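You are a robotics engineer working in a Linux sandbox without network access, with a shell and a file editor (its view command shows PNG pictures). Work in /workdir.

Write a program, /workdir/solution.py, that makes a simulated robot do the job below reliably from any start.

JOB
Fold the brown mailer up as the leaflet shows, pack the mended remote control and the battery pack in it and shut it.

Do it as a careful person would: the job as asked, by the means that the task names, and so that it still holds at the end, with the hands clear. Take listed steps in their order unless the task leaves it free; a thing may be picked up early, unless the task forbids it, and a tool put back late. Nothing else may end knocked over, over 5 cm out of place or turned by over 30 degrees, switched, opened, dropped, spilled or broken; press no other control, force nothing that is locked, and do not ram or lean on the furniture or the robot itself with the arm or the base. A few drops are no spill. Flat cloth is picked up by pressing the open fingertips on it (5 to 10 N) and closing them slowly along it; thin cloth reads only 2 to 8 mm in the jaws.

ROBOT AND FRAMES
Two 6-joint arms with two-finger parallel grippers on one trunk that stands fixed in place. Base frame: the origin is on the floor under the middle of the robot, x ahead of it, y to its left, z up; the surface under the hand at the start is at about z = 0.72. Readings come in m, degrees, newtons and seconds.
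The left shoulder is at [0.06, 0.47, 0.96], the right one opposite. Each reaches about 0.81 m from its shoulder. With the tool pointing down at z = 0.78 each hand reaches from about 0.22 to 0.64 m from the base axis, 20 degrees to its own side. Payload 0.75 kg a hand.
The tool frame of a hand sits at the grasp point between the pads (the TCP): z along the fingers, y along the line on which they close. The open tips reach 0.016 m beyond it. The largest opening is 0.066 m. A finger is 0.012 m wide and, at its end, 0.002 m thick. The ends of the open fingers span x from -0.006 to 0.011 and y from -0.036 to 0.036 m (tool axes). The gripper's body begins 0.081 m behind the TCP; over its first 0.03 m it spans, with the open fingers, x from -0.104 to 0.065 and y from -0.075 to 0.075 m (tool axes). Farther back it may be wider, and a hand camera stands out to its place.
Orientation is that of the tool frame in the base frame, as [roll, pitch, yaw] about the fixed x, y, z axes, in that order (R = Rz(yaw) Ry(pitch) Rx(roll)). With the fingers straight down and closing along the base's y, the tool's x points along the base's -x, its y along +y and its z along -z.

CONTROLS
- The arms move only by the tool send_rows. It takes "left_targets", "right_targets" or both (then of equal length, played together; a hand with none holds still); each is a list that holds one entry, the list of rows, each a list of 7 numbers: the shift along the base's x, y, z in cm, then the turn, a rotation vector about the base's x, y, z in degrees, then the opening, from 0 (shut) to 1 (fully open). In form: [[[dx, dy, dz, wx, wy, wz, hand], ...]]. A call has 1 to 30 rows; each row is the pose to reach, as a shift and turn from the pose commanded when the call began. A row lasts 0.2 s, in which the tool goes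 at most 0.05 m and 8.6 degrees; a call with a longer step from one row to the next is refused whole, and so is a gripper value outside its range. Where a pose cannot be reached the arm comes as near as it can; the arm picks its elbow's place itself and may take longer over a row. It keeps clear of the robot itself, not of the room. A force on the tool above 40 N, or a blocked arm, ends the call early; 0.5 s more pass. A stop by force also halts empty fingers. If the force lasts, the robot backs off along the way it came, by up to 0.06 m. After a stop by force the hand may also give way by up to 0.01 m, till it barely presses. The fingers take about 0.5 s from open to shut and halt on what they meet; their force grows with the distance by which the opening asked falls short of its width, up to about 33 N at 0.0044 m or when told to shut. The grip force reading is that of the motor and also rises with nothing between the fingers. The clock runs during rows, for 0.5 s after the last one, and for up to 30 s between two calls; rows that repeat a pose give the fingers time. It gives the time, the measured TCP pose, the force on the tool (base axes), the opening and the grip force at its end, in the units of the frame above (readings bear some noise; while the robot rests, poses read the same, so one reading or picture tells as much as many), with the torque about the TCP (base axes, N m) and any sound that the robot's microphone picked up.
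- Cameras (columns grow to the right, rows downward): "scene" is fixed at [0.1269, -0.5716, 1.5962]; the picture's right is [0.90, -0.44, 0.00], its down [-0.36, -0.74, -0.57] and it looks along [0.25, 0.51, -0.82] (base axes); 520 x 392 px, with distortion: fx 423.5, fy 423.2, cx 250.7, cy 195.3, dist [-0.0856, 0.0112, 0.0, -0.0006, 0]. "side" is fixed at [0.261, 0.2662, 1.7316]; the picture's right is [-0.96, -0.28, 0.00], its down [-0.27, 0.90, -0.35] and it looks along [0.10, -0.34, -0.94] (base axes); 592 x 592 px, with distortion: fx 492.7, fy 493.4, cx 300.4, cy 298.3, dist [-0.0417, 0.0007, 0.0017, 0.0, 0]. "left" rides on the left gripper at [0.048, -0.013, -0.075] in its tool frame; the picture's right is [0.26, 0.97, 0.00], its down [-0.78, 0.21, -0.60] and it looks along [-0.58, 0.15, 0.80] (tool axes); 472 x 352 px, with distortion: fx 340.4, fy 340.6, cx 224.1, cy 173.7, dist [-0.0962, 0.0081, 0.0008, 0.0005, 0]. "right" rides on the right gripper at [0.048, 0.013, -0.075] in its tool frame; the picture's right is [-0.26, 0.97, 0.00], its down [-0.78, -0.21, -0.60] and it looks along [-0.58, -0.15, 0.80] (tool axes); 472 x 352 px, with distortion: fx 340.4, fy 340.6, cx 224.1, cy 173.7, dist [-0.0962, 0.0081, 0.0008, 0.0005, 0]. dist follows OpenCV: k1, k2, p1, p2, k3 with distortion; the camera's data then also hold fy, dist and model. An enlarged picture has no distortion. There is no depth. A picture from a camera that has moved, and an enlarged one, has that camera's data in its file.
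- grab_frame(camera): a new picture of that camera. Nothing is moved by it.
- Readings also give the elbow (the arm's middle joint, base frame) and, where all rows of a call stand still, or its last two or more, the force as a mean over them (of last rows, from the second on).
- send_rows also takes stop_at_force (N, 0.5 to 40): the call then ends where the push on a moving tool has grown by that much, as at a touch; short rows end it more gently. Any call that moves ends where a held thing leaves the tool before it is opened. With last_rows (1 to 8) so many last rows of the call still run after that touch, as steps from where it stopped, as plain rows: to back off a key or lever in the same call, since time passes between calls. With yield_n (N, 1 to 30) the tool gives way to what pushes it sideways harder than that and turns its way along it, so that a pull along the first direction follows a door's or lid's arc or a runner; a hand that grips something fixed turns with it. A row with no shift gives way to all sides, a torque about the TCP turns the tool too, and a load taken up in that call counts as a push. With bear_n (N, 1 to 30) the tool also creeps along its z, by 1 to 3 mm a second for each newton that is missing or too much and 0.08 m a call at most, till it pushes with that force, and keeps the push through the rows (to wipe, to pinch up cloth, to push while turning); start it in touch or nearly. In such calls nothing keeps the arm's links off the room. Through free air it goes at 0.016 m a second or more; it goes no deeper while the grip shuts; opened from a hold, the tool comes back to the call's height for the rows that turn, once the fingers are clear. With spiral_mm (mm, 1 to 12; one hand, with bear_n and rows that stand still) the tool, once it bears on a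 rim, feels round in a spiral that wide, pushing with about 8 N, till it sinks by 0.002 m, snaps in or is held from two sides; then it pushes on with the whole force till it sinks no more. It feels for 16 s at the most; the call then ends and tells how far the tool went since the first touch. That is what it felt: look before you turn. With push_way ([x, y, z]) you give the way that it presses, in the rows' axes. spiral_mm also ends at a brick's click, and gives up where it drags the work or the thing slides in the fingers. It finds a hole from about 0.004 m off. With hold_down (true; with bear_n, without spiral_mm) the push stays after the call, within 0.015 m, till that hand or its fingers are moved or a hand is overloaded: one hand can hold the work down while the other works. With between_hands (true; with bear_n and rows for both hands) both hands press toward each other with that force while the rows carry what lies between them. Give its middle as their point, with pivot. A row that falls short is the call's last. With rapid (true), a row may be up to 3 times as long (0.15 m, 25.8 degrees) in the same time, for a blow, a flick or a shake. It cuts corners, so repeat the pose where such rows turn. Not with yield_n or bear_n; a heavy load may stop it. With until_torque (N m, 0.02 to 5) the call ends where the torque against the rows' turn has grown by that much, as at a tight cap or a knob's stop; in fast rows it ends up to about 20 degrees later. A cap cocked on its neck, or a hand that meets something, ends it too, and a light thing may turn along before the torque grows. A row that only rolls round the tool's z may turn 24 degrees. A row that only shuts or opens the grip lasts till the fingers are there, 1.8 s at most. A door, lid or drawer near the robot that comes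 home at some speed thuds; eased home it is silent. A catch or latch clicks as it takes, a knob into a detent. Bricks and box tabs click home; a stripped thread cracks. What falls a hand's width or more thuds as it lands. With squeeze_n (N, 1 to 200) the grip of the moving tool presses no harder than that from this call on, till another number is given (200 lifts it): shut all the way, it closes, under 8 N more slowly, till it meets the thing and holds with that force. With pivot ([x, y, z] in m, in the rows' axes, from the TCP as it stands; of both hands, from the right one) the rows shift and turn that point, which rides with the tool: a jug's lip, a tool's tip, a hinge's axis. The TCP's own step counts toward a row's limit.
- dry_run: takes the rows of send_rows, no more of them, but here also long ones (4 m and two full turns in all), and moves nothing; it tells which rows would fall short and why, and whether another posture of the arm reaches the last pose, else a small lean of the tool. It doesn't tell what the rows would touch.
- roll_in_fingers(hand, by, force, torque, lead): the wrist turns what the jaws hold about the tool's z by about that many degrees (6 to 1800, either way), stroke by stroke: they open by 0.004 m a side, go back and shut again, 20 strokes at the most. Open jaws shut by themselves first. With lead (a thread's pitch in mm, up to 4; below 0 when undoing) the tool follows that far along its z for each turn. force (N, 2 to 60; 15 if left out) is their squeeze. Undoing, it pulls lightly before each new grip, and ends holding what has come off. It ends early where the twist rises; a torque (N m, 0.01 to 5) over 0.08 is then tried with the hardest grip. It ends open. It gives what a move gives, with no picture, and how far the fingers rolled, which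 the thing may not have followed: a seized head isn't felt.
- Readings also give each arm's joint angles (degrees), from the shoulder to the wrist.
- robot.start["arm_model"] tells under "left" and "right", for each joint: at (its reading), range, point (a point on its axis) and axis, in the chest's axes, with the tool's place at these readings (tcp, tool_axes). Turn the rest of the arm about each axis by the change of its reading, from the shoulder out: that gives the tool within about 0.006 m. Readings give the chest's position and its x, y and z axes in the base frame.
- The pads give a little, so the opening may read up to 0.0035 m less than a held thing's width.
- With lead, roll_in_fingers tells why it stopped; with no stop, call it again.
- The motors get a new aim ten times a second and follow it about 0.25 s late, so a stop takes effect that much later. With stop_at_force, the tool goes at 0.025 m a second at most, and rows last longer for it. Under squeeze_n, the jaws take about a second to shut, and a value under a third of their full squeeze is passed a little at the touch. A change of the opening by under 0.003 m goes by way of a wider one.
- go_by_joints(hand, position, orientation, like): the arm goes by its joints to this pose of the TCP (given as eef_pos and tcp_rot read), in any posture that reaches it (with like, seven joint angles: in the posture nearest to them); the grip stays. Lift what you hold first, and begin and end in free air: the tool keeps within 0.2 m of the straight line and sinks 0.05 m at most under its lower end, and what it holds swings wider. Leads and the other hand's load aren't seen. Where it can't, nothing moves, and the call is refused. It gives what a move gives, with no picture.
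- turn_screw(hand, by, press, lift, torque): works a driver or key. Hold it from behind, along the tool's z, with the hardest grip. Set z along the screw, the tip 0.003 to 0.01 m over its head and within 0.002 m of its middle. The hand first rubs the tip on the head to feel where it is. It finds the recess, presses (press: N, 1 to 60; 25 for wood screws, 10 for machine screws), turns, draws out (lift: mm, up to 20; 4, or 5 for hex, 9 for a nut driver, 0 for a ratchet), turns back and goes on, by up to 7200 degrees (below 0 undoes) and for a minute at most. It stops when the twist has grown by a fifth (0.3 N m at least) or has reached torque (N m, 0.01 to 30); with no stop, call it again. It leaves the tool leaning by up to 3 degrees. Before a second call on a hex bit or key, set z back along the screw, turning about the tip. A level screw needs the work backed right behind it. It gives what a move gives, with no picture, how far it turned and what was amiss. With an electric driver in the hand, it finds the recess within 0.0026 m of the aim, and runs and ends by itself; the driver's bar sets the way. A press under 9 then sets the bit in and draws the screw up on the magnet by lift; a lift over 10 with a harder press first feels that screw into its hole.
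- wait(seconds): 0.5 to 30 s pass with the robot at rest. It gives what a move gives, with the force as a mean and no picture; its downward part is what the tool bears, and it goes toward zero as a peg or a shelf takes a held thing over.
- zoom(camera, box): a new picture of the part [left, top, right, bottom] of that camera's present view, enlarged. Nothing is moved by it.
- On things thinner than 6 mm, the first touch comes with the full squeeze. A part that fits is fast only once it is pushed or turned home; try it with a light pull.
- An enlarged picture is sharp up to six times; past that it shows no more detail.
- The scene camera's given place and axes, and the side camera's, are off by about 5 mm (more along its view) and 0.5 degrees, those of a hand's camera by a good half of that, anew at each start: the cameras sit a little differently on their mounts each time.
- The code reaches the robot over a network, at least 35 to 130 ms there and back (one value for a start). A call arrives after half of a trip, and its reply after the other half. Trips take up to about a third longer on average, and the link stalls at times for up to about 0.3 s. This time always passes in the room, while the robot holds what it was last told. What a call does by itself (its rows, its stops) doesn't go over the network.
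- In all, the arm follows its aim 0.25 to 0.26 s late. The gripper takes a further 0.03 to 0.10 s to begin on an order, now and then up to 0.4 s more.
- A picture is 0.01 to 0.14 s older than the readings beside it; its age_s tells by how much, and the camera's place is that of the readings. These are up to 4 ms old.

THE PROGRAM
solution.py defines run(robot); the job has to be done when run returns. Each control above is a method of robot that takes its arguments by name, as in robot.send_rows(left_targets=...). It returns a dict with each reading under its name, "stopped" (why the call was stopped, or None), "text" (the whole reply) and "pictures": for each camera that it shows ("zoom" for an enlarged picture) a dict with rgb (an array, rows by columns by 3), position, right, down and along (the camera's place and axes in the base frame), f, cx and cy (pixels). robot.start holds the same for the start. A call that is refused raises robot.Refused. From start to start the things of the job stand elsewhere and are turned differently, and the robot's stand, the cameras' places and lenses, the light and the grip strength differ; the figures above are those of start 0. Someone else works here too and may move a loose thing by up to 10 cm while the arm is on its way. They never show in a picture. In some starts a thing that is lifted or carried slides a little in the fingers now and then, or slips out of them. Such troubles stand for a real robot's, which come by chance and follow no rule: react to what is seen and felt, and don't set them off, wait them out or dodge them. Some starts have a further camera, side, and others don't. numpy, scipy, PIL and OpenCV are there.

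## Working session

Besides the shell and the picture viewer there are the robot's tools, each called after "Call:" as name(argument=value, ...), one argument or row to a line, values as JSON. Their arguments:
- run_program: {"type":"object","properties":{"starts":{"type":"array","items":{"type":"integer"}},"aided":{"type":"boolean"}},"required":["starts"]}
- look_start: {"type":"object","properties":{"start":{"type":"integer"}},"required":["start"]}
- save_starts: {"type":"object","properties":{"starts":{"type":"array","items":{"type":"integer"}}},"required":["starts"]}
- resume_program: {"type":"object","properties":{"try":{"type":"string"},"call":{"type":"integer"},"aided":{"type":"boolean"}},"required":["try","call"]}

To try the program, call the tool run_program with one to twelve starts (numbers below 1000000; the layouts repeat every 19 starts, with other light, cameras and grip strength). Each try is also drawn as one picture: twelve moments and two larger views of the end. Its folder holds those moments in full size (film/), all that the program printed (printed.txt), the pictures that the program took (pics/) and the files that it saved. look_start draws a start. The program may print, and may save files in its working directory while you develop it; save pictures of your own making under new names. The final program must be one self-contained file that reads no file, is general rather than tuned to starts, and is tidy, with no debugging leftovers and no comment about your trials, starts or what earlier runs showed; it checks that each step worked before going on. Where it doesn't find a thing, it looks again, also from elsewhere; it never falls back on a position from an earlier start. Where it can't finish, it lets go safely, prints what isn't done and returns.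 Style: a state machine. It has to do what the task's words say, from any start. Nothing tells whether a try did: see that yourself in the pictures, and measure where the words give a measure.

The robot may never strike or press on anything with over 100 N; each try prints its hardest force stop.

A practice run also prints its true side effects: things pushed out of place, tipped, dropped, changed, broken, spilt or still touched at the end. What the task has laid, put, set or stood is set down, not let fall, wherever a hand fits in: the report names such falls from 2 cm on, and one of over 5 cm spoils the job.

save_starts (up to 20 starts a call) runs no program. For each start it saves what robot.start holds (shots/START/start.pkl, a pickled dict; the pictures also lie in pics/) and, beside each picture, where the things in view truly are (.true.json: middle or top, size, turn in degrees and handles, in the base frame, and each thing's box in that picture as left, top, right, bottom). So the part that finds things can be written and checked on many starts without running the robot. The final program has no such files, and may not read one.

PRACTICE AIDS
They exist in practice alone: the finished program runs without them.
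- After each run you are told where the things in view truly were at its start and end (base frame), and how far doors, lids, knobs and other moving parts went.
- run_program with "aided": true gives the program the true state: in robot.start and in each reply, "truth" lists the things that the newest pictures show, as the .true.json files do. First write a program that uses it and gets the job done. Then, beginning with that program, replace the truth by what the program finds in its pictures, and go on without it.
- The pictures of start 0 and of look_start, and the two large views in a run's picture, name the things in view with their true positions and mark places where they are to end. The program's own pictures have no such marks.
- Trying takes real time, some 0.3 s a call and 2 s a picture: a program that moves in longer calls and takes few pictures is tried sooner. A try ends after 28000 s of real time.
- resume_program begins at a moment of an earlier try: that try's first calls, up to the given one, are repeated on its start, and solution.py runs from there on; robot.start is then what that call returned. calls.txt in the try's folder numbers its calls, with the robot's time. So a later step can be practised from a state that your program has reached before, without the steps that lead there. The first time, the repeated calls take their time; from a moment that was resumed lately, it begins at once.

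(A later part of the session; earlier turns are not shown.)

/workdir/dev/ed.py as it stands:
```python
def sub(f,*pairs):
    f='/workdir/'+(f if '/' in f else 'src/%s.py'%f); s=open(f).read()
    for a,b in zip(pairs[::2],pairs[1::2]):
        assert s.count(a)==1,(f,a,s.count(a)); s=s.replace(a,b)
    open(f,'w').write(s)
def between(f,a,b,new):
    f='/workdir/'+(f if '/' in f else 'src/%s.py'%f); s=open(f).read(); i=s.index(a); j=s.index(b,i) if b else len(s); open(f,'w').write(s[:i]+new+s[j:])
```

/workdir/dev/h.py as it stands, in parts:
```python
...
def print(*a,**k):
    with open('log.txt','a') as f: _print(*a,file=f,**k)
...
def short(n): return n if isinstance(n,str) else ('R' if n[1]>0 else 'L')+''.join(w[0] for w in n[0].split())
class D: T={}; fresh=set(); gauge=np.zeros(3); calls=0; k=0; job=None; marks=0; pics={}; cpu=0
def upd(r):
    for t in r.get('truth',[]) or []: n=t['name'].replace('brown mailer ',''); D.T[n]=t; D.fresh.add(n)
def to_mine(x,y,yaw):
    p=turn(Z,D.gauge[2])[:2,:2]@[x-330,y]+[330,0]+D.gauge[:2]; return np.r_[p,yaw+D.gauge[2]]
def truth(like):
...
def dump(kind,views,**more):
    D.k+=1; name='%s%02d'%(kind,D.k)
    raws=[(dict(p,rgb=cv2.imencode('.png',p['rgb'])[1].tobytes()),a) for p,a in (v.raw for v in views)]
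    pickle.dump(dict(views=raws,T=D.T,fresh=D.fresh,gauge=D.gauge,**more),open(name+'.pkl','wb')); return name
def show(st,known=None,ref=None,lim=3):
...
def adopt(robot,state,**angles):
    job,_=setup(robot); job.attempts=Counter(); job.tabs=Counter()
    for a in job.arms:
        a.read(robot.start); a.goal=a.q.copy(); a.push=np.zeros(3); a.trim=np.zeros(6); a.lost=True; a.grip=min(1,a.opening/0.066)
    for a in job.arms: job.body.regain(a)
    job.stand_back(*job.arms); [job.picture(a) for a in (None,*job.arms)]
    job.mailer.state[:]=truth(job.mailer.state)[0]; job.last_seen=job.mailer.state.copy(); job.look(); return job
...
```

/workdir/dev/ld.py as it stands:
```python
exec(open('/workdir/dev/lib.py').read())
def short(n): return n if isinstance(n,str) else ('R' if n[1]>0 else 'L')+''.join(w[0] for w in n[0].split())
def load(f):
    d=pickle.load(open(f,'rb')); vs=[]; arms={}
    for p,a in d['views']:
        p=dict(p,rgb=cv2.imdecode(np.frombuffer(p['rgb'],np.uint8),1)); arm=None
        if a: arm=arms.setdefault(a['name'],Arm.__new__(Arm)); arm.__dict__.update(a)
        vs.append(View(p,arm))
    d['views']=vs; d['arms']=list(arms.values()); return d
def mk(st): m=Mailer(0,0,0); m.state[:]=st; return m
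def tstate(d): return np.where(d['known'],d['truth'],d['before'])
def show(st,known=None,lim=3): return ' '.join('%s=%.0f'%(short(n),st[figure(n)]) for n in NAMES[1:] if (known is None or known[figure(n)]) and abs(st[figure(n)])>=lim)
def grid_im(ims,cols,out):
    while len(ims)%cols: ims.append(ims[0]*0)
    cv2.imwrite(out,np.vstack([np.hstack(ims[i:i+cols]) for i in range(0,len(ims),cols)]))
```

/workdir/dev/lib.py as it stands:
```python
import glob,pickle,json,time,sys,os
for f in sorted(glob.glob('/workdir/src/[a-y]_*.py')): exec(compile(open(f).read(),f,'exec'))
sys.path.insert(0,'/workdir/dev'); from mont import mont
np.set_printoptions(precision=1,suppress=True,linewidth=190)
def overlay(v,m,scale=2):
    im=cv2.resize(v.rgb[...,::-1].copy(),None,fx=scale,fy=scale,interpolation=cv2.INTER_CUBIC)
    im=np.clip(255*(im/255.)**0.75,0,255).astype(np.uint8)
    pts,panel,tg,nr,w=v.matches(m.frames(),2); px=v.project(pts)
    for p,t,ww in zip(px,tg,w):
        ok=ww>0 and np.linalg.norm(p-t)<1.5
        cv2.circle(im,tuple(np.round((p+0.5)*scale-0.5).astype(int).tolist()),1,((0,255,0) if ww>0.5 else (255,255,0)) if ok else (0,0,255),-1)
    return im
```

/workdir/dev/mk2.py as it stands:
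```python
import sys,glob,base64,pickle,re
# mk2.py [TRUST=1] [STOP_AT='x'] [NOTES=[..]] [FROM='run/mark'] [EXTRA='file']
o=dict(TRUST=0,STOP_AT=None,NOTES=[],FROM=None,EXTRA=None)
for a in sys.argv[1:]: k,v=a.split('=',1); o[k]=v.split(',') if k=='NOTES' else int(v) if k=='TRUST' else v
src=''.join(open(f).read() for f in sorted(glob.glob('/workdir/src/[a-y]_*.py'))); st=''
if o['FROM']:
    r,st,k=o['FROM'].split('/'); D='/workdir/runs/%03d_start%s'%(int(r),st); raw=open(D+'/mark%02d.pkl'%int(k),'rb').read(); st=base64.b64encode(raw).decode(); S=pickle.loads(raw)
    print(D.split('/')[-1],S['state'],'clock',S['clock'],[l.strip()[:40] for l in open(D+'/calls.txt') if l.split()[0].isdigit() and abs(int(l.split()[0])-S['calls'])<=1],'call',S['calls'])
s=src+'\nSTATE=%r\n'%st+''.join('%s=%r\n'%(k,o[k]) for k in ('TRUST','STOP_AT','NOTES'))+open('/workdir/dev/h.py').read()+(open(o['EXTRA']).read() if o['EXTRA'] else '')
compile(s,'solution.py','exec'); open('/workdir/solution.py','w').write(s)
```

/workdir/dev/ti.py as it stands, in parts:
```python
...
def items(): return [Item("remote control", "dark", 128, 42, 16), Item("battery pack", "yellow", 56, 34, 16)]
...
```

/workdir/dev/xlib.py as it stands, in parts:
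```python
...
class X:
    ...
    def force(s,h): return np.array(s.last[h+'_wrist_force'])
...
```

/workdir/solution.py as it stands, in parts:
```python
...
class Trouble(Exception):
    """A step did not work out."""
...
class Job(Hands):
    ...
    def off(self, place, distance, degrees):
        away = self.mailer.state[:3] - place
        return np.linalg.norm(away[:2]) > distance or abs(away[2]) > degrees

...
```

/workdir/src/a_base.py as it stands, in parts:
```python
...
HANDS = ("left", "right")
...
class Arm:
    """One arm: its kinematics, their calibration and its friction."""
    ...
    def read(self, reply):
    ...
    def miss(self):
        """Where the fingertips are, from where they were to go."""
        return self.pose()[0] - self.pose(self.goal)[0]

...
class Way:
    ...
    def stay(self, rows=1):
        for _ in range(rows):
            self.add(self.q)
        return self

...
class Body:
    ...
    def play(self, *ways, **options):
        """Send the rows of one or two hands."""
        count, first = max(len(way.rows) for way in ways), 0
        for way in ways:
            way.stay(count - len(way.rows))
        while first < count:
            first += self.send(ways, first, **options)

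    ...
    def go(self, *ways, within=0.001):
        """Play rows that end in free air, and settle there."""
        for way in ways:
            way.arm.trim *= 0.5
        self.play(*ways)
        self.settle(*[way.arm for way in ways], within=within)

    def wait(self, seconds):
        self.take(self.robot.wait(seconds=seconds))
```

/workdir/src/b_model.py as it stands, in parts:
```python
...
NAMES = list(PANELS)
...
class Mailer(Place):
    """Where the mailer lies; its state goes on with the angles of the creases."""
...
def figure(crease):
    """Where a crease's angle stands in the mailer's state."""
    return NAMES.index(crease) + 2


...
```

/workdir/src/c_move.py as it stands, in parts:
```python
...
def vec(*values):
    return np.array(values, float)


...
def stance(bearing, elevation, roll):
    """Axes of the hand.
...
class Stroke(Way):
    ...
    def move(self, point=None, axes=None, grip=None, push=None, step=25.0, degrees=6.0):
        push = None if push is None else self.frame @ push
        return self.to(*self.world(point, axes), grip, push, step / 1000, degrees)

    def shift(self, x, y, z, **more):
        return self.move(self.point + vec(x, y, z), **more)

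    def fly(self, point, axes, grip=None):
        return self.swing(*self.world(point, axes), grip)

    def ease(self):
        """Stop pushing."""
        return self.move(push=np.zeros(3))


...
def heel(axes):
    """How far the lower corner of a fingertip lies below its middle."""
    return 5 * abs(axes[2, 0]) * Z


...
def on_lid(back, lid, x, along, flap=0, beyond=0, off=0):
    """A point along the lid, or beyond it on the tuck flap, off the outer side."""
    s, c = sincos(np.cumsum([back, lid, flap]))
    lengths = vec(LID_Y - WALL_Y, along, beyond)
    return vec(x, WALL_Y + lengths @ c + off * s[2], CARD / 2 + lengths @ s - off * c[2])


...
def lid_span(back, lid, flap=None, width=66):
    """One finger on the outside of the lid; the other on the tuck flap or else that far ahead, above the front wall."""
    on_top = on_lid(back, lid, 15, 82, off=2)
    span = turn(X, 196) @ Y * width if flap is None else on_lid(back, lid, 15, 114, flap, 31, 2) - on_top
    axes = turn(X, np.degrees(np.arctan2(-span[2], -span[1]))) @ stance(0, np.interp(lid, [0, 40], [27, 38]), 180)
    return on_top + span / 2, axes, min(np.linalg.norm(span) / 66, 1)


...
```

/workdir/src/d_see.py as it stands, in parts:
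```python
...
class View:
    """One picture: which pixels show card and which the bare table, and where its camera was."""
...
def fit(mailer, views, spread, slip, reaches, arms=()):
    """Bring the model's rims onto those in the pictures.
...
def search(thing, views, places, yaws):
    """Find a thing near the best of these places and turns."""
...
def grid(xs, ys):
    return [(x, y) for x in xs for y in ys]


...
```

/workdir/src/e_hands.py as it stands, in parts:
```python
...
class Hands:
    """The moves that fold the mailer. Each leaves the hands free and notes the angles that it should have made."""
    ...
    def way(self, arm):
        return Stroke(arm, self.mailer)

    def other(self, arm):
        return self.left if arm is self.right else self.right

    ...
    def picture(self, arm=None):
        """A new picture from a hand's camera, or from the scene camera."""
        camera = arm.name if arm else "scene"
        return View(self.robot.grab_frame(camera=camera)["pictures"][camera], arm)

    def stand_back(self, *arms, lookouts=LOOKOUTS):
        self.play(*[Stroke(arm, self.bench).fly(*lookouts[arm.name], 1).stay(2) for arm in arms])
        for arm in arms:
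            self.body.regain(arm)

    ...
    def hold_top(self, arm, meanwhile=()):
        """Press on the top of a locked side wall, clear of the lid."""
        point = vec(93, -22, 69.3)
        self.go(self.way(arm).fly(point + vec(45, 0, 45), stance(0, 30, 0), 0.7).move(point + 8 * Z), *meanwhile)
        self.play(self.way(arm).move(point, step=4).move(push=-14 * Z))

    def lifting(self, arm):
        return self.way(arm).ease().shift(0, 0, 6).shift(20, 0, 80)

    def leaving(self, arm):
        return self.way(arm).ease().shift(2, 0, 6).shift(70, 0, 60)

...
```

```bash
cd /workdir && cat > dev/recal.py <<'EOF'
# recal.py RUN START [which survey] -> runs/RUN_startS/mark99.pkl (calibration rebuilt from pictures)
import sys,json,glob
exec(open('/workdir/dev/ld.py').read())
from PIL import Image
run,s=sys.argv[1:3]; which=int(sys.argv[3]) if len(sys.argv)>3 else 0
Dd='/workdir/runs/%03d_start%s'%(int(run),s); start=pickle.load(open('/workdir/shots/%s/start.pkl'%s,'rb'))
arms={n:Arm(n,start) for n in HANDS}
def pic(f): p=json.load(open(f[:-4]+'.json')); p['rgb']=np.array(Image.open(f).convert('RGB')); return p
fs=[f for f in sorted(glob.glob(Dd+'/pics/*.png')) if '/000_' not in f]
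k=[i for i,f in enumerate(fs) if 'scene' in f][which]
m=Mailer(350,0,-90); search(m,[View(pic(fs[k]))],grid(range(240,441,50),range(-150,301,50)),range(-180,180,20))
views=[View(pic(f),arms['left' if 'left' in f else 'right']) for f in fs[k+1:k+17]]
fit(m,views,np.r_[15,15,2,[0.01]*(len(NAMES)-1)],(0.3,0.001),(45,35,25,15,8,4,2,2),tuple(arms.values()))
print(m.state[:3],[np.degrees(a.offsets).round(1) for a in arms.values()],[(a.stand*1000).round(1) for a in arms.values()],[(a.mount*1000).round(1) for a in arms.values()])
pickle.dump(dict(arms={n:a.__dict__ for n,a in arms.items()},mailer=m.state,attempts=Counter(),bench=np.array([350,np.clip(m.state[1]-130,0,50) if not which else 50,-90.]),unpacked=0,state='shut',gauge=np.zeros(3),last=np.zeros(19),clock=0,calls=0),open(Dd+'/mark99.pkl','wb'))
t=[x for x in json.load(open('/workdir/shots/%s/pics/000_scene.true.json'%s))]
print(str(t)[:300])
EOF
for s in 42 49 46; do python3 dev/recal.py 94 $s; done
```

```text
[282.3   6.  -89.4] [array([-0.4, -0.2, -0.3,  0.8, -0.6,  1.2]), array([-0.6,  0.1,  0.4,  1.2, -0.3,  0.8])] [array([-0.2, -0.1, -1. , -0.7, 10. , -0.4]), array([ 0.3,  0. ,  0.7,  3.1, -3. , -0.6])] [array([ 0.1,  3.7,  1.7,  2.1, -2.8, -2.5]), array([ 0.2, -0.4,  3.3, -4.1, -1.6, -1. ])]
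['time_s', 'things']
[315.7  -0.2 -84. ] [array([-0.4,  0.5, -0.3,  1.2, -0.1, -2.3]), array([ 0.2, -0. ,  0. , -0.8, -0. ,  2.7])] [array([-0.1, -0.2, -0.4,  0.1, -2.2, -0.4]), array([-0. ,  0.2, -0.2,  3.4,  2.2,  0.2])] [array([-0.9,  2.7,  1.8, -3.9,  6.1,  3.8]), array([ 0.5, -2.2,  1.5, -3.3, -3.2, -1.6])]
['time_s', 'things']
[ 285.6   68.6 -104. ] [array([-0.2, -0.3, -0. ,  1.3, -0.3,  3.2]), array([-0.3,  0.4,  0.3,  1.6, -1.1, -2.4])] [array([-0. ,  0.4, -0.7, -0.3,  6.7, -0.2]), array([ 0.1, -0.3,  0.2,  4.5, -7. , -0.3])] [array([-0.7,  1. , -3.5, -2.6, -2.2, -1.3]), array([ 2.4, -1.7, -1.8, -6.7, -2.8, -2.1])]
['time_s', 'things']
```

```bash
cd /workdir && python3 - <<'EOF'
s=open('dev/recal.py').read()
s=s[:s.index("t=[x for")]
s=s.replace("pickle.dump(dict(arms","""STATE='';TRUST=0;STOP_AT=None;NOTES=[]; P=print; exec(open('/workdir/dev/h.py').read())
for f in glob.glob('/workdir/shots/%s/pics/*.true.json'%s): upd({'truth':json.load(open(f))['things']})
tr=truth(m.state)[0]; D.gauge=np.r_[0,0,m.state[2]-tr[2]]; D.gauge[:2]=m.state[:2]-to_mine(*tr[:3])[:2]; P('gauge',D.gauge)
if which: D.gauge*=0
pickle.dump(dict(arms""").replace("gauge=np.zeros(3)","gauge=D.gauge")
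open('dev/recal.py','w').write(s)
EOF
for s in 42 49 46; do python3 dev/recal.py 94 $s | tail -1 & done; wait
cat > /tmp/shut.py <<'EOF'
def note(job,arm,tag=''):
    w=job.way(arm); tr,known=truth(job.mailer.state); F=w.frame; m=Mailer(0,0,0); m.state[:]=tr
    tip=on_lid(m['back'],m['lid'],0,114,m['flap'],54.7)[1:]
    d=tr[:3]-job.mailer.state[:3]; d[:2]=(np.r_[d[:2],0]@F)[:2]
    print('    ',tag,arm.name[0],'miss',arm.miss()@F*1000,'F',arm.force@F,'op %.1f'%(arm.opening*1000),'box',d,' '.join('%s=%.0f%s'%(short(n),m[n],'' if known[figure(n)] else '?') for n in ('front','back','lid','flap',('wing',1),('wing',-1))),'tip',tip)
@fin
def run(robot):
    job=adopt(robot,'shut'); job.attempts['shut the lid']=4; job.tabs=Counter(left=2,right=2); job.run('shut')
EOF
python3 dev/mk2.py FROM=94/42/99 EXTRA=/tmp/shut.py NOTES=lower_lid,shut_lid
```

```text
gauge [ 1.5 -0.8 -0.2]
gauge [ 0.   0.4 -0. ]
gauge [1.8 3.2 0.1]
094_start42 shut clock 0 ['1 3.1 s send_rows'] call 0
```

Call:
resume_program(
  try="094_start42",
  call=399,
  aided=true,
)

```text
start 42: the program ran to its end; ended at 930 s after 29 calls; force stops 0; side effects: none; picture: runs/096_start42/film.png
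truly, at the start (base frame, m): brown mailer middle [0.281, 0.007, 0.721], turned -89.0 degrees; mended remote control middle [0.332, -0.328, 0.728], turned -115.0 degrees; brown mailer inside top [0.285, 0.007, 0.723], turned -89.0 degrees; battery pack middle [0.486, -0.394, 0.728], turned -116.0 degrees; brown mailer back wall middle [0.37, 0.008, 0.721], turned to -0.0 degrees (shut 90.0, open 0.0); brown mailer front wall middle [0.192, 0.005, 0.721], turned to 0.0 degrees (shut 90.0, open 0.0); brown mailer right outer wall middle [0.283, -0.122, 0.721], turned to -0.0 degrees (shut 90.0, open 0.0); brown mailer left outer wall middle [0.279, 0.136, 0.721], turned to -0.0 degrees (shut 90.0, open 0.0); brown mailer right back ear middle [0.371, -0.113, 0.721], turned to 0.0 degrees (shut 90.0, open 0.0); brown mailer left back ear middle [0.367, 0.129, 0.721], turned to 0.0 degrees (shut 90.0, open 0.0); brown mailer right front ear middle [0.194, -0.116, 0.721], turned to -0.0 degrees (shut 90.0, open 0.0); brown mailer left front ear middle [0.191, 0.126, 0.721], turned to -0.0 degrees (shut 90.0, open 0.0); brown mailer right wall top middle [0.283, -0.156, 0.721], turned to 0.0 degrees (shut 90.0, open 0.0); brown mailer left wall top middle [0.278, 0.169, 0.721], turned to 0.0 degrees (shut 90.0, open 0.0); brown mailer lid middle [0.458, 0.009, 0.721], turned to -0.0 degrees (shut 90.0, open 0.0); brown mailer right inner wall middle [0.284, -0.19, 0.721], turned to 0.0 degrees (shut 90.0, open 0.0)
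truly, at the end (base frame, m): brown mailer middle [0.372, 0.011, 0.721], turned -92.0 degrees; mended remote control middle [0.356, 0.017, 0.731], turned 179.0 degrees; brown mailer inside top [0.376, 0.01, 0.723], turned -92.0 degrees; battery pack middle [0.406, 0.01, 0.731], turned 87.0 degrees; brown mailer left lid wing middle [0.381, 0.096, 0.817], turned to 92.9 degrees (shut 90.0, open 0.0); brown mailer tuck flap middle [0.336, 0.012, 0.874], turned to 59.0 degrees (shut 90.0, open 0.0); brown mailer right lid wing middle [0.374, -0.075, 0.817], turned to 93.4 degrees (shut 90.0, open 0.0); brown mailer left wall top middle [0.375, 0.106, 0.783], turned to 82.5 degrees (shut 90.0, open 0.0); brown mailer right wall top middle [0.368, -0.084, 0.783], turned to 80.3 degrees (shut 90.0, open 0.0); brown mailer left front ear middle [0.343, 0.107, 0.75], turned to 89.5 degrees (shut 90.0, open 0.0); brown mailer left outer wall middle [0.375, 0.109, 0.752], turned to 89.6 degrees (shut 90.0, open 0.0); brown mailer lid middle [0.396, 0.01, 0.829], turned to 34.0 degrees (shut 90.0, open 0.0); brown mailer left inner wall middle [0.375, 0.102, 0.753], turned to 96.8 degrees (shut 90.0, open 0.0); brown mailer left back ear middle [0.407, 0.104, 0.75], turned to 89.5 degrees (shut 90.0, open 0.0); brown mailer right front ear middle [0.336, -0.083, 0.75], turned to 89.5 degrees (shut 90.0, open 0.0); brown mailer right outer wall middle [0.368, -0.088, 0.752], turned to 89.6 degrees (shut 90.0, open 0.0)
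truly, parts that move: brown mailer back wall turns from 90 (shut) to 0 (open) degrees: -0 at the start, -0.5 to 91.3 on the way, 91.3 at the end; brown mailer front wall turns from 90 (shut) to 0 (open) degrees: 0 at the start, 0 to 145.1 on the way, 91 at the end; brown mailer right outer wall turns from 90 (shut) to 0 (open) degrees: -0 at the start, -0.2 to 90.4 on the way, 89.6 at the end; brown mailer left outer wall turns from 90 (shut) to 0 (open) degrees: -0 at the start, -7.8 to 90.4 on the way, 89.6 at the end; brown mailer right back ear turns from 90 (shut) to 0 (open) degrees: 0 at the start, -1.3 to 151.4 on the way, 89.5 at the end; brown mailer left back ear turns from 90 (shut) to 0 (open) degrees: 0 at the start, -6 to 152.2 on the way, 89.5 at the end; brown mailer right front ear turns from 90 (shut) to 0 (open) degrees: -0 at the start, -24.2 to 149.9 on the way, 89.5 at the end; brown mailer left front ear turns from 90 (shut) to 0 (open) degrees: -0 at the start, -24.2 to 147.7 on the way, 89.5 at the end
look01 886s [366.7  -1.  -91. ] front=88 back=84 lid=8 flap=51 Rfe=90 Rw=94 Ro=90 Rt=80 Ri=99 Lfe=90 Lbe=90 Lw=93 Lo=90 Lt=82 Li=97 | err [ 0.2 -0.   0.1]  q0.90 
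-- m1 shut (call 9)
     shut_lid:1650 r miss [ 1.9 -0.2 -1.3] F [-0.3 -0.4 15.3] op 45.6 box [-0.1 -0.1 -0.2] front=88 back=84 lid=8 flap=51 Rw=94 Lw=93 tip [ 19.4 209.5]
     lower_lid:1629 l miss [0.5 7.6 2.8] F [-3.3  2.1  1.3] op 38.8 box [-1.5 14.8 -2.3] front=88 back=88 lid=39 flap=105 Rw=94 Lw=93 tip [-40.7 110. ]
     lower_lid:1635 l miss [ 1.2  5.8 -0.4] F [-2.7  2.2  0.7] op 37.4 box [-1.6 15.1 -2.5] front=88 back=88 lid=50 flap=105 Rw=94 Lw=93 tip [-49.1  89.2]
     lower_lid:1635 l miss [ 1.9  0.4 -2.5] F [-0.1  0.4  4.4] op 37.3 box [-1.6 14.8 -2.3] front=88 back=89 lid=62 flap=97 Rw=94 Lw=93 tip [-60.3  65.2]
     lower_lid:1635 l miss [-2.1  6.9 11.4] F [ 5.5 -0.8 14.3] op 40.7 box [-2.5 16.  -2.3] front=91 back=90 lid=63 flap=99 Rw=94 Lw=93 tip [-59.8  63.2]
     shut_lid:1653 l miss [1.5 3.5 1. ] F [-1.4  1.9 -2. ] op 65.6 box [10.8  6.1 -1.6] front=91 back=91 lid=34 flap=59 Rw=93 Lw=93 tip [-62.8 151.4]
     shut_lid:1656 r miss [ 2.3 -0.   1.1] F [-1.7  2.4 -2.5] op 45.6 box [-10.9   5.9  -1.4] front=91 back=91 lid=34 flap=59 Rw=93 Lw=93 tip [-62.6 151.5]
look02 916s [373.    9.8 -92.3] front=91 back=91 lid=34 Rbe=90 Rw=93 Lw=93 | err [ 0.  -0.   0.1] Rbe=-89 Lw=-6 q0.91 
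Not done: could not shut the lid; the steps from 'shut' on are left.
```

```bash
cd /workdir && for r in runs/089_* runs/090_* runs/092_*; do echo -n "$r: "; grep -B1 -A3 -- '-- m.* shut' $r/log.txt | grep '^look' | sed 's/look.. [0-9]*s //; s/\].*/]/' | tr '\n' ' '; echo; done
cat > /tmp/shut.py <<'EOF'
def note(job,arm,tag=''):
    tr,known=truth(job.mailer.state); F=job.mailer.axes; m=Mailer(0,0,0); m.state[:]=tr
    tip=on_lid(m['back'],m['lid'],0,114,m['flap'],54.7)[1:]
    d=tr[:3]-job.mailer.state[:3]; d[:2]=(np.r_[d[:2],0]@F)[:2]; o=job.other(arm)
    print('  ',tag[-8:],arm.name[0],arm.miss()@F*1000,'F',(arm.force@F).round(),'op %.0f'%(arm.opening*1000),'| o',o.miss()@F*1000,(o.force@F).round(),'box',d,' '.join('%s=%.0f%s'%(short(n)[:2],m[n],'' if known[figure(n)] else '?') for n in ('front','back','lid','flap')),'tip',tip.round())
def pieces(job,stroke,n):
    rows=stroke.rows
    for k in range(0,len(rows),n):
        stroke.rows=rows[k:k+n]; job.play(stroke)
EOF
cat > /tmp/shut1.py <<'EOF'
import inspect
def lower_lid(self, arm, back, start, flap):
        stroke, curled, push = self.way(arm), max(36, start + 3), vec(0, 2.6, -3.2)
        note(self,arm,'start')
        for share in np.linspace(0, 1, 16):
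            lid, curl = start + (curled - start) * share, np.interp(share, [0.2, 1], [flap, 118])
            stroke.move(*lid_span(np.interp(share, [0, 0.3], [back, 88]), lid, curl),
                        min(1, 3 * share) * (push - vec(0, 3.5, 2) * (1 - share)), degrees=8)
        pieces(self,stroke,3)
        for a in (None,*self.arms): self.picture(a)
        raise SystemExit
Hands.lower_lid=lower_lid
@fin
def run(robot):
    job=adopt(robot,'shut'); job.attempts['shut the lid']=4; job.tabs=Counter(left=2,right=2); job.run('shut')
EOF
cat /tmp/shut.py /tmp/shut1.py > /tmp/x.py; python3 dev/mk2.py FROM=94/42/99 EXTRA=/tmp/x.py NOTES=lower_lid,shut_lid; sed -n 20,60p src/a_base.py
```

```text
runs/089_start24: [364.1  -3.7 -92.2] 
runs/089_start25: [369.7   1.8 -89.7] 
runs/089_start27: [366.9  -1.5 -90.1] 
runs/089_start28: [372.3  -6.1 -90.5] 
runs/089_start29: [378.5  -1.4 -88. ] 
runs/089_start33: [368.6  -1.9 -89.9] 
runs/089_start34: [379.7   1.8 -85.7] [365.8  -0.4 -90.1] 
runs/089_start37: [378.2   0.2 -86.8] 
runs/090_start19: [369.1   1.5 -88.6] [368.6   0.9 -88.9] 
runs/090_start20: [366.5  -2.9 -88.5] [366.7  -2.9 -88.4] 
runs/090_start21: [374.2  -5.6 -90.5] [374.7  -4.8 -90.8] 
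runs/090_start23: [372.   -3.3 -88.6] [372.4  -3.1 -88.2] 
runs/090_start30: [368.1  -1.8 -89.7] [364.6  -4.9 -91.8] 
runs/090_start31: 
runs/090_start32: [366.6  -1.9 -89.7] [364.7  -3.7 -90.3] 
runs/090_start35: 
runs/090_start41: [378.8  -3.8 -87.2] [375.   -5.8 -89.5] 
runs/090_start45: [369.9  -3.  -89.6] [370.2  -3.7 -89.4] 
runs/092_start31: [377.1  -0.8 -88.9] [377.6  -1.4 -88.6] 
runs/092_start35: [374.2 -12.1 -93.5] [366.4   0.8 -91.1] [363.1   3.1 -89.2] 
runs/092_start36: 
runs/092_start38: [369.6   3.8 -89.5] [365.6   0.4 -91.8] 
runs/092_start39: [368.9  -6.4 -89.3] [363.9 -11.  -90.5] [365.8 -10.7 -91. ] 
runs/092_start40: [371.3  -7.4 -90.5] [358.4  -2.1 -87.5] 
094_start42 shut clock 0 ['1 3.1 s send_rows'] call 0

class Trouble(Exception):
    """A step did not work out."""


class GiveUp(Exception):
    """A step has failed too often."""


class Slip(Trouble):
    """What a hand carried has left it."""


# ---------------------------------------------------------------- geometry

def unit(v):
    v = np.asarray(v, float)
    return v / np.linalg.norm(v)


def spin(vector):
    """Rotation matrix of a rotation vector in radians."""
    return cv2.Rodrigues(np.asarray(vector, float))[0]


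def turn(axis, degrees):
    return spin(np.asarray(axis, float) * np.radians(degrees))


def log_turn(R):
    return Rotation.from_matrix(R).as_rotvec()


def tool_axes(along, closing):
    """Tool frame with the fingers along one direction, closing along another."""
    z = unit(along)
    y = unit(closing - z * np.dot(closing, z))
    return np.column_stack([np.cross(y, z), y, z])


def rot_z(a):
```

Call:
resume_program(
  try="094_start42",
  call=399,
  aided=true,
)

```text
start 42: the program ran to its end; ended at 909 s after 27 calls; force stops 0; side effects: post box lid is still touched; post box flap is still touched; picture: runs/097_start42/film.png
truly, at the start (base frame, m): brown mailer middle [0.281, 0.007, 0.721], turned -89.0 degrees; mended remote control middle [0.332, -0.328, 0.728], turned -115.0 degrees; brown mailer inside top [0.285, 0.007, 0.723], turned -89.0 degrees; battery pack middle [0.486, -0.394, 0.728], turned -116.0 degrees; brown mailer back wall middle [0.37, 0.008, 0.721], turned to -0.0 degrees (shut 90.0, open 0.0); brown mailer front wall middle [0.192, 0.005, 0.721], turned to 0.0 degrees (shut 90.0, open 0.0); brown mailer right outer wall middle [0.283, -0.122, 0.721], turned to -0.0 degrees (shut 90.0, open 0.0); brown mailer left outer wall middle [0.279, 0.136, 0.721], turned to -0.0 degrees (shut 90.0, open 0.0); brown mailer right back ear middle [0.371, -0.113, 0.721], turned to 0.0 degrees (shut 90.0, open 0.0); brown mailer left back ear middle [0.367, 0.129, 0.721], turned to 0.0 degrees (shut 90.0, open 0.0); brown mailer right front ear middle [0.194, -0.116, 0.721], turned to -0.0 degrees (shut 90.0, open 0.0); brown mailer left front ear middle [0.191, 0.126, 0.721], turned to -0.0 degrees (shut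 90.0, open 0.0); brown mailer right wall top middle [0.283, -0.156, 0.721], turned to 0.0 degrees (shut 90.0, open 0.0); brown mailer left wall top middle [0.278, 0.169, 0.721], turned to 0.0 degrees (shut 90.0, open 0.0); brown mailer lid middle [0.458, 0.009, 0.721], turned to -0.0 degrees (shut 90.0, open 0.0); brown mailer right inner wall middle [0.284, -0.19, 0.721], turned to 0.0 degrees (shut 90.0, open 0.0)
truly, at the end (base frame, m): brown mailer middle [0.396, -0.002, 0.721], turned -92.0 degrees; mended remote control middle [0.381, 0.005, 0.731], turned 179.0 degrees; brown mailer inside top [0.4, -0.002, 0.723], turned -92.0 degrees; battery pack middle [0.431, -0.002, 0.731], turned 86.0 degrees; brown mailer tuck flap middle [0.349, 0.0, 0.84], turned to 76.9 degrees (shut 90.0, open 0.0); brown mailer right front ear middle [0.359, -0.096, 0.752], turned to 89.5 degrees (shut 90.0, open 0.0); brown mailer right wall top middle [0.393, -0.097, 0.783], turned to 80.3 degrees (shut 90.0, open 0.0); brown mailer right outer wall middle [0.393, -0.1, 0.752], turned to 89.6 degrees (shut 90.0, open 0.0); brown mailer lid middle [0.414, -0.003, 0.82], turned to 52.1 degrees (shut 90.0, open 0.0); brown mailer right inner wall middle [0.393, -0.093, 0.754], turned to 98.9 degrees (shut 90.0, open 0.0); brown mailer right lid wing middle [0.396, -0.088, 0.803], turned to 93.5 degrees (shut 90.0, open 0.0); brown mailer left lid wing middle [0.402, 0.084, 0.803], turned to 93.0 degrees (shut 90.0, open 0.0); brown mailer left wall top middle [0.4, 0.093, 0.783], turned to 82.5 degrees (shut 90.0, open 0.0); brown mailer front wall middle [0.336, 0.001, 0.752], turned to 88.0 degrees (shut 90.0, open 0.0); brown mailer left inner wall middle [0.4, 0.089, 0.753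], turned to 96.8 degrees (shut 90.0, open 0.0); brown mailer left outer wall middle [0.4, 0.097, 0.752], turned to 89.6 degrees (shut 90.0, open 0.0)
truly, parts that move: brown mailer back wall turns from 90 (shut) to 0 (open) degrees: -0 at the start, -0 to 86.7 on the way, 86.7 at the end; brown mailer front wall turns from 90 (shut) to 0 (open) degrees: 0 at the start, 0 to 88 on the way, 88 at the end; brown mailer right outer wall turns from 90 (shut) to 0 (open) degrees: -0 at the start, -0 to 89.8 on the way, 89.6 at the end; brown mailer left outer wall turns from 90 (shut) to 0 (open) degrees: -0 at the start, -0 to 89.6 on the way, 89.6 at the end; brown mailer right back ear turns from 90 (shut) to 0 (open) degrees: 0 at the start, 0 to 89.5 on the way, 89.5 at the end; brown mailer left back ear turns from 90 (shut) to 0 (open) degrees: 0 at the start, 0 to 89.6 on the way, 89.5 at the end; brown mailer right front ear turns from 90 (shut) to 0 (open) degrees: -0 at the start, -0 to 89.5 on the way, 89.5 at the end; brown mailer left front ear turns from 90 (shut) to 0 (open) degrees: -0 at the start, -0 to -0 on the way, -0 at the end
look01 886s [366.7  -1.  -91. ] front=88 back=84 lid=8 flap=51 Rfe=90 Rw=94 Ro=90 Rt=80 Ri=99 Lbe=90 Lw=93 Lo=90 Lt=82 Li=97 | err [ 0.2 -0.2  0.2]  q0.90 
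-- m1 shut (call 9)
   lid:1650 r [ 6.  -1.8 -7.5] F [1. 0. 7.] op 46 | o [ 0.6 -0.1  0.8] [-0.  1. -1.] box [-0.2 -0.1 -0.2] fr=88 ba=84 li=8 fl=51 tip [ 19. 209.]
   start l [-0.2  0.7  0.1] F [-1. -1. -1.] op 66 | o [ 10.2  -4.9 -15.2] [0. 0. 1.] box [-0.4 -0.1 -0.3] fr=88 ba=84 li=8 fl=51 tip [ 19. 209.]
   lid:2107 l [-3.2  2.  -6.3] F [ 3.  7. -1.] op 59 | o [ 10.3  -5.1 -15.4] [-0.  0.  2.] box [-0.4 -0.1 -0.2] fr=88 ba=84 li=17 fl=55 tip [ -5. 197.]
   lid:2107 l [ -4.    1.8 -10.1] F [3. 4. 0.] op 57 | o [ 10.5  -5.5 -15.7] [-0.  0.  2.] box [-0.5 -0.3 -0.1] fr=88 ba=86 li=24 fl=73 tip [-31. 167.]
   lid:2107 l [-3.5  2.9 -4.4] F [1. 4. 3.] op 52 | o [ 10.6  -5.7 -15.8] [-0.  1.  2.] box [-0.4 -0.3 -0.2] fr=88 ba=87 li=28 fl=84 tip [-38. 148.]
   lid:2107 l [-2.1  2.3 -3.7] F [1. 1. 3.] op 46 | o [ 10.7  -5.8 -16. ] [0. 0. 1.] box [0.5 4.3 0.2] fr=88 ba=87 li=36 fl=96 tip [-43. 123.]
   lid:2107 l [-2.   3.3 -4.2] F [1. 1. 1.] op 40 | o [ 10.9  -5.9 -16.2] [0. 0. 2.] box [ 0.9 18.6 -0.5] fr=88 ba=87 li=46 fl=92 tip [-54. 106.]
   STOP shut_lid>lower_lid row 1 (left hand): the held thing left the tool
   lid:2107 l [-2.6  5.3 -4. ] F [2. 2. 0.] op 36 | o [ 10.9  -5.7 -16.5] [ 0. -0.  0.] box [ 1.3 31.1 -1.5] fr=88 ba=88 li=52 fl=77 tip [-69. 103.]
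```

```bash
cd /workdir && sed -n 8,19p src/a_base.py; grep -n "^TIP" src/a_base.py; cat > /tmp/shut1.py <<'EOF'
@fin
def run(robot):
    job=adopt(robot,'shut'); self=job
    for arm,el,px,xs in ((job.right,30,0,(92,90,87)),(job.right,30,-3,(94,92,90,87)),(job.right,38,-3,(94,92,90)),(job.right,22,-3,(95,93,91)),(job.left,30,-3,(96,94,92,90))):
        for x in xs:
            point=vec(x,-28,65)+heel(stance(0,el,0))
            self.go(self.way(arm).fly(point + vec(45, 0, 45), stance(0, el, 0), 0.62).move(point + 8 * Z))
            self.play(self.way(arm).move(point, step=4).move(push=vec(px,0,-14)))
            a=self.way(arm).miss; self.body.wait(6); self.play(self.way(arm).stay()); w=self.way(arm)
            tr,known=truth(job.mailer.state); d=tr[:3]-job.mailer.state[:3]; d[:2]=(np.r_[d[:2],0]@w.frame)[:2]
            print(arm.name[0],el,px,x,a,w.miss,(arm.force@w.frame).round(),'box',d)
            self.play(self.way(arm).ease().shift(0,0,8).shift(30,0,30))
            job.mailer.state[:3]=truth(job.mailer.state)[0][:3]
        self.stand_back(arm)
EOF
cat /tmp/shut.py /tmp/shut1.py > /tmp/x.py; python3 dev/mk2.py FROM=94/42/99 EXTRA=/tmp/x.py
```

```text
from collections import Counter
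from contextlib import suppress
from functools import partial

import numpy as np
import cv2
from scipy.spatial.transform import Rotation

TABLE = 0.72
HANDS = ("left", "right")
X, Y, Z = np.eye(3)

83:TIP = np.array([0.0025, 0.0, 0.016])        # middle of the fingertips, from the TCP
094_start42 shut clock 0 ['1 3.1 s send_rows'] call 0
```

Call:
resume_program(
  try="094_start42",
  call=399,
  aided=true,
)

```text
start 42: the program ran to its end; ended at 1148 s after 139 calls; force stops 0; side effects: none; picture: runs/098_start42/film.png
truly, at the start (base frame, m): brown mailer middle [0.281, 0.007, 0.721], turned -89.0 degrees; mended remote control middle [0.332, -0.328, 0.728], turned -115.0 degrees; brown mailer inside top [0.285, 0.007, 0.723], turned -89.0 degrees; battery pack middle [0.486, -0.394, 0.728], turned -116.0 degrees; brown mailer back wall middle [0.37, 0.008, 0.721], turned to -0.0 degrees (shut 90.0, open 0.0); brown mailer front wall middle [0.192, 0.005, 0.721], turned to 0.0 degrees (shut 90.0, open 0.0); brown mailer right outer wall middle [0.283, -0.122, 0.721], turned to -0.0 degrees (shut 90.0, open 0.0); brown mailer left outer wall middle [0.279, 0.136, 0.721], turned to -0.0 degrees (shut 90.0, open 0.0); brown mailer right back ear middle [0.371, -0.113, 0.721], turned to 0.0 degrees (shut 90.0, open 0.0); brown mailer left back ear middle [0.367, 0.129, 0.721], turned to 0.0 degrees (shut 90.0, open 0.0); brown mailer right front ear middle [0.194, -0.116, 0.721], turned to -0.0 degrees (shut 90.0, open 0.0); brown mailer left front ear middle [0.191, 0.126, 0.721], turned to -0.0 degrees (shut 90.0, open 0.0); brown mailer right wall top middle [0.283, -0.156, 0.721], turned to 0.0 degrees (shut 90.0, open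 0.0); brown mailer left wall top middle [0.278, 0.169, 0.721], turned to 0.0 degrees (shut 90.0, open 0.0); brown mailer lid middle [0.458, 0.009, 0.721], turned to -0.0 degrees (shut 90.0, open 0.0); brown mailer right inner wall middle [0.284, -0.19, 0.721], turned to 0.0 degrees (shut 90.0, open 0.0)
truly, at the end (base frame, m): brown mailer middle [0.367, 0.001, 0.721], turned -91.0 degrees; mended remote control middle [0.355, 0.007, 0.731], turned 180.0 degrees; brown mailer inside top [0.371, 0.001, 0.723], turned -91.0 degrees; battery pack middle [0.402, 0.001, 0.731], turned 88.0 degrees; brown mailer left lid wing middle [0.409, 0.086, 0.84], turned to 92.8 degrees (shut 90.0, open 0.0); brown mailer right lid wing middle [0.407, -0.085, 0.84], turned to 93.3 degrees (shut 90.0, open 0.0); brown mailer tuck flap middle [0.408, 0.0, 0.913], turned to 50.9 degrees (shut 90.0, open 0.0); brown mailer left wall top middle [0.368, 0.096, 0.783], turned to 82.7 degrees (shut 90.0, open 0.0); brown mailer right wall top middle [0.366, -0.094, 0.783], turned to 82.6 degrees (shut 90.0, open 0.0); brown mailer left outer wall middle [0.368, 0.099, 0.752], turned to 89.5 degrees (shut 90.0, open 0.0); brown mailer left inner wall middle [0.368, 0.092, 0.753], turned to 96.6 degrees (shut 90.0, open 0.0); brown mailer right front ear middle [0.332, -0.094, 0.752], turned to 89.5 degrees (shut 90.0, open 0.0); brown mailer left back ear middle [0.404, 0.096, 0.753], turned to 89.5 degrees (shut 90.0, open 0.0); brown mailer lid middle [0.431, 0.0, 0.84], turned to 7.8 degrees (shut 90.0, open 0.0); brown mailer right outer wall middle [0.366, -0.098, 0.752], turned to 89.6 degrees (shut 90.0, open 0.0); brown mailer right inner wall middle [0.366, -0.091, 0.753], turned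 to 96.6 degrees (shut 90.0, open 0.0)
truly, parts that move: brown mailer back wall turns from 90 (shut) to 0 (open) degrees: -0 at the start, -0 to 83.9 on the way, 83.9 at the end; brown mailer front wall turns from 90 (shut) to 0 (open) degrees: 0 at the start, 0 to 88 on the way, 87.9 at the end; brown mailer right outer wall turns from 90 (shut) to 0 (open) degrees: -0 at the start, -0 to 90.4 on the way, 89.6 at the end; brown mailer left outer wall turns from 90 (shut) to 0 (open) degrees: -0 at the start, -0 to 90.5 on the way, 89.5 at the end; brown mailer right back ear turns from 90 (shut) to 0 (open) degrees: 0 at the start, 0 to 90.9 on the way, 89.5 at the end; brown mailer left back ear turns from 90 (shut) to 0 (open) degrees: 0 at the start, 0 to 90.9 on the way, 89.5 at the end; brown mailer right front ear turns from 90 (shut) to 0 (open) degrees: -0 at the start, -0 to 90.2 on the way, 89.5 at the end; brown mailer left front ear turns from 90 (shut) to 0 (open) degrees: -0 at the start, -0 to -0 on the way, -0 at the end
look01 886s [366.7  -1.  -91. ] front=88 back=84 lid=8 flap=51 Rfe=90 Rw=94 Ro=90 Rt=80 Ri=99 Lbe=90 Lw=93 Lo=90 Lt=82 Li=97 | err [ 0.1 -0.2  0.1]  q0.90 
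r 30 0 92 [ 0.5 -1.   0.3] [ 1.5 -1.3 -1. ] [ 0. -0. 15.] box [-0.3  0.  -0.2]
r 30 0 90 [1.9 0.8 0.6] [2.  1.1 0.5] [ 2. -1. 18.] box [-0.2  0.5 -0.3]
r 30 0 87 [1.1 0.5 1. ] [1.5 0.5 0.9] [ 1.  1. 17.] box [-0.1 -0.  -0. ]
r 30 -3 94 [ 0.3 -0.8 -1.3] [ 0.1 -0.8 -1.3] [ 2.  1. 13.] box [-0.  0. -0.]
r 30 -3 92 [0.1 0.5 0.5] [-0.   0.5  0.5] [ 2. -0. 13.] box [-0.1 -0.1  0. ]
r 30 -3 90 [1.1 0.8 0.7] [0.9 0.9 0.7] [ 2. -0. 15.] box [-0.1  0.   0. ]
r 30 -3 87 [-1.3 -1.2  0. ] [-1.5 -1.3  0. ] [ 1.  2. 13.] box [-0.1 -0.  -0.1]
r 38 -3 94 [ 5.1 -2.4 -6.2] [ 6.1 -2.8 -8.3] [ 2. -2.  8.] box [-0.1  0.  -0. ]
r 38 -3 92 [ 2.   1.  -1.2] [ 2.1  0.1 -1.2] [ 1.  2. 10.] box [ 0.  -0.1  0. ]
r 38 -3 90 [-0.2  0.2  0.6] [-0.2  0.1  0.6] [-0.  1. 15.] box [ 0.  -0.1  0. ]
r 22 -3 95 [ 0.7 -0.3 -1.3] [ 0.8 -0.7 -1.3] [-1.  2. 12.] box [0. 0. 0.]
r 22 -3 93 [-0.7  0.3  0.7] [-0.8  0.5  0.7] [ 2. -1. 14.] box [-0.1 -0.1  0. ]
r 22 -3 91 [-1.2 -1.5  1. ] [-1.4 -1.3  1. ] [ 3.  0. 14.] box [-0.1  0.   0. ]
l 30 -3 96 [  6.2  -3.8 -11.7] [  7.7  -6.  -16.4] [0. 0. 1.] box [-0.2 -0.   0.1]
l 30 -3 94 [ 1.4 -1.2 -2.4] [ 0.9 -1.4 -2.3] [ 2. -1. 12.] box [-0.  0.  0.]
l 30 -3 92 [ 1.6 -1.6 -1.2] [ 1.4 -1.6 -1.3] [ 4. -2. 18.] box [-0.2  0.1  0.2]
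l 30 -3 90 [ 0.4 -1.2 -0.1] [ 0.1 -1.  -0.1] [ 2. -2. 16.] box [-0.1  0.   0. ]
```

```bash
cd /workdir && python3 - <<'EOF'
exec(open('/workdir/dev/ed.py').read())
between('e_hands','    def hold_top(','    def lifting(','''    def hold_top(self, arm, meanwhile=()):
        """Press on the narrow top of a locked side wall, clear of the lid; aim farther in if the fingers slip off."""
        for x in (90.5, 88, 85.5):
            point = vec(x, -30, 69.5)
            self.go(self.way(arm).fly(point + vec(45, 0, 45), stance(0, 28, 0), 0.6).move(point + 8 * Z), *meanwhile)
            self.play(self.way(arm).move(point, step=4).move(push=vec(-3, 0, -14)).stay(3))
            if self.way(arm).miss[2] > -3.5:
                return
            self.play(self.leaving(arm))
            meanwhile = ()
        raise Trouble("the %s hand finds no hold on the side wall" % arm.name)

''')
EOF
grep -n "def hold_top" -A16 src/e_hands.py | tail -6; cat > /tmp/shut1.py <<'EOF'
@fin
def run(robot):
    job=adopt(robot,'shut'); job.attempts['shut the lid']=3; job.tabs=Counter(left=2,right=2); job.run('shut')
EOF
cat /tmp/shut.py /tmp/shut1.py > /tmp/x.py; python3 dev/mk2.py FROM=94/42/99 EXTRA=/tmp/x.py NOTES=lower_lid,shut_lid; sed -i 's/for x in (90.5, 88, 85.5)/for x in (87.5, 88, 85.5)/' solution.py
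```

```text
106-
107-    def lifting(self, arm):
108-        return self.way(arm).ease().shift(0, 0, 6).shift(20, 0, 80)
109-
110-    def leaving(self, arm):
111-        return self.way(arm).ease().shift(2, 0, 6).shift(70, 0, 60)
094_start42 shut clock 0 ['1 3.1 s send_rows'] call 0
```

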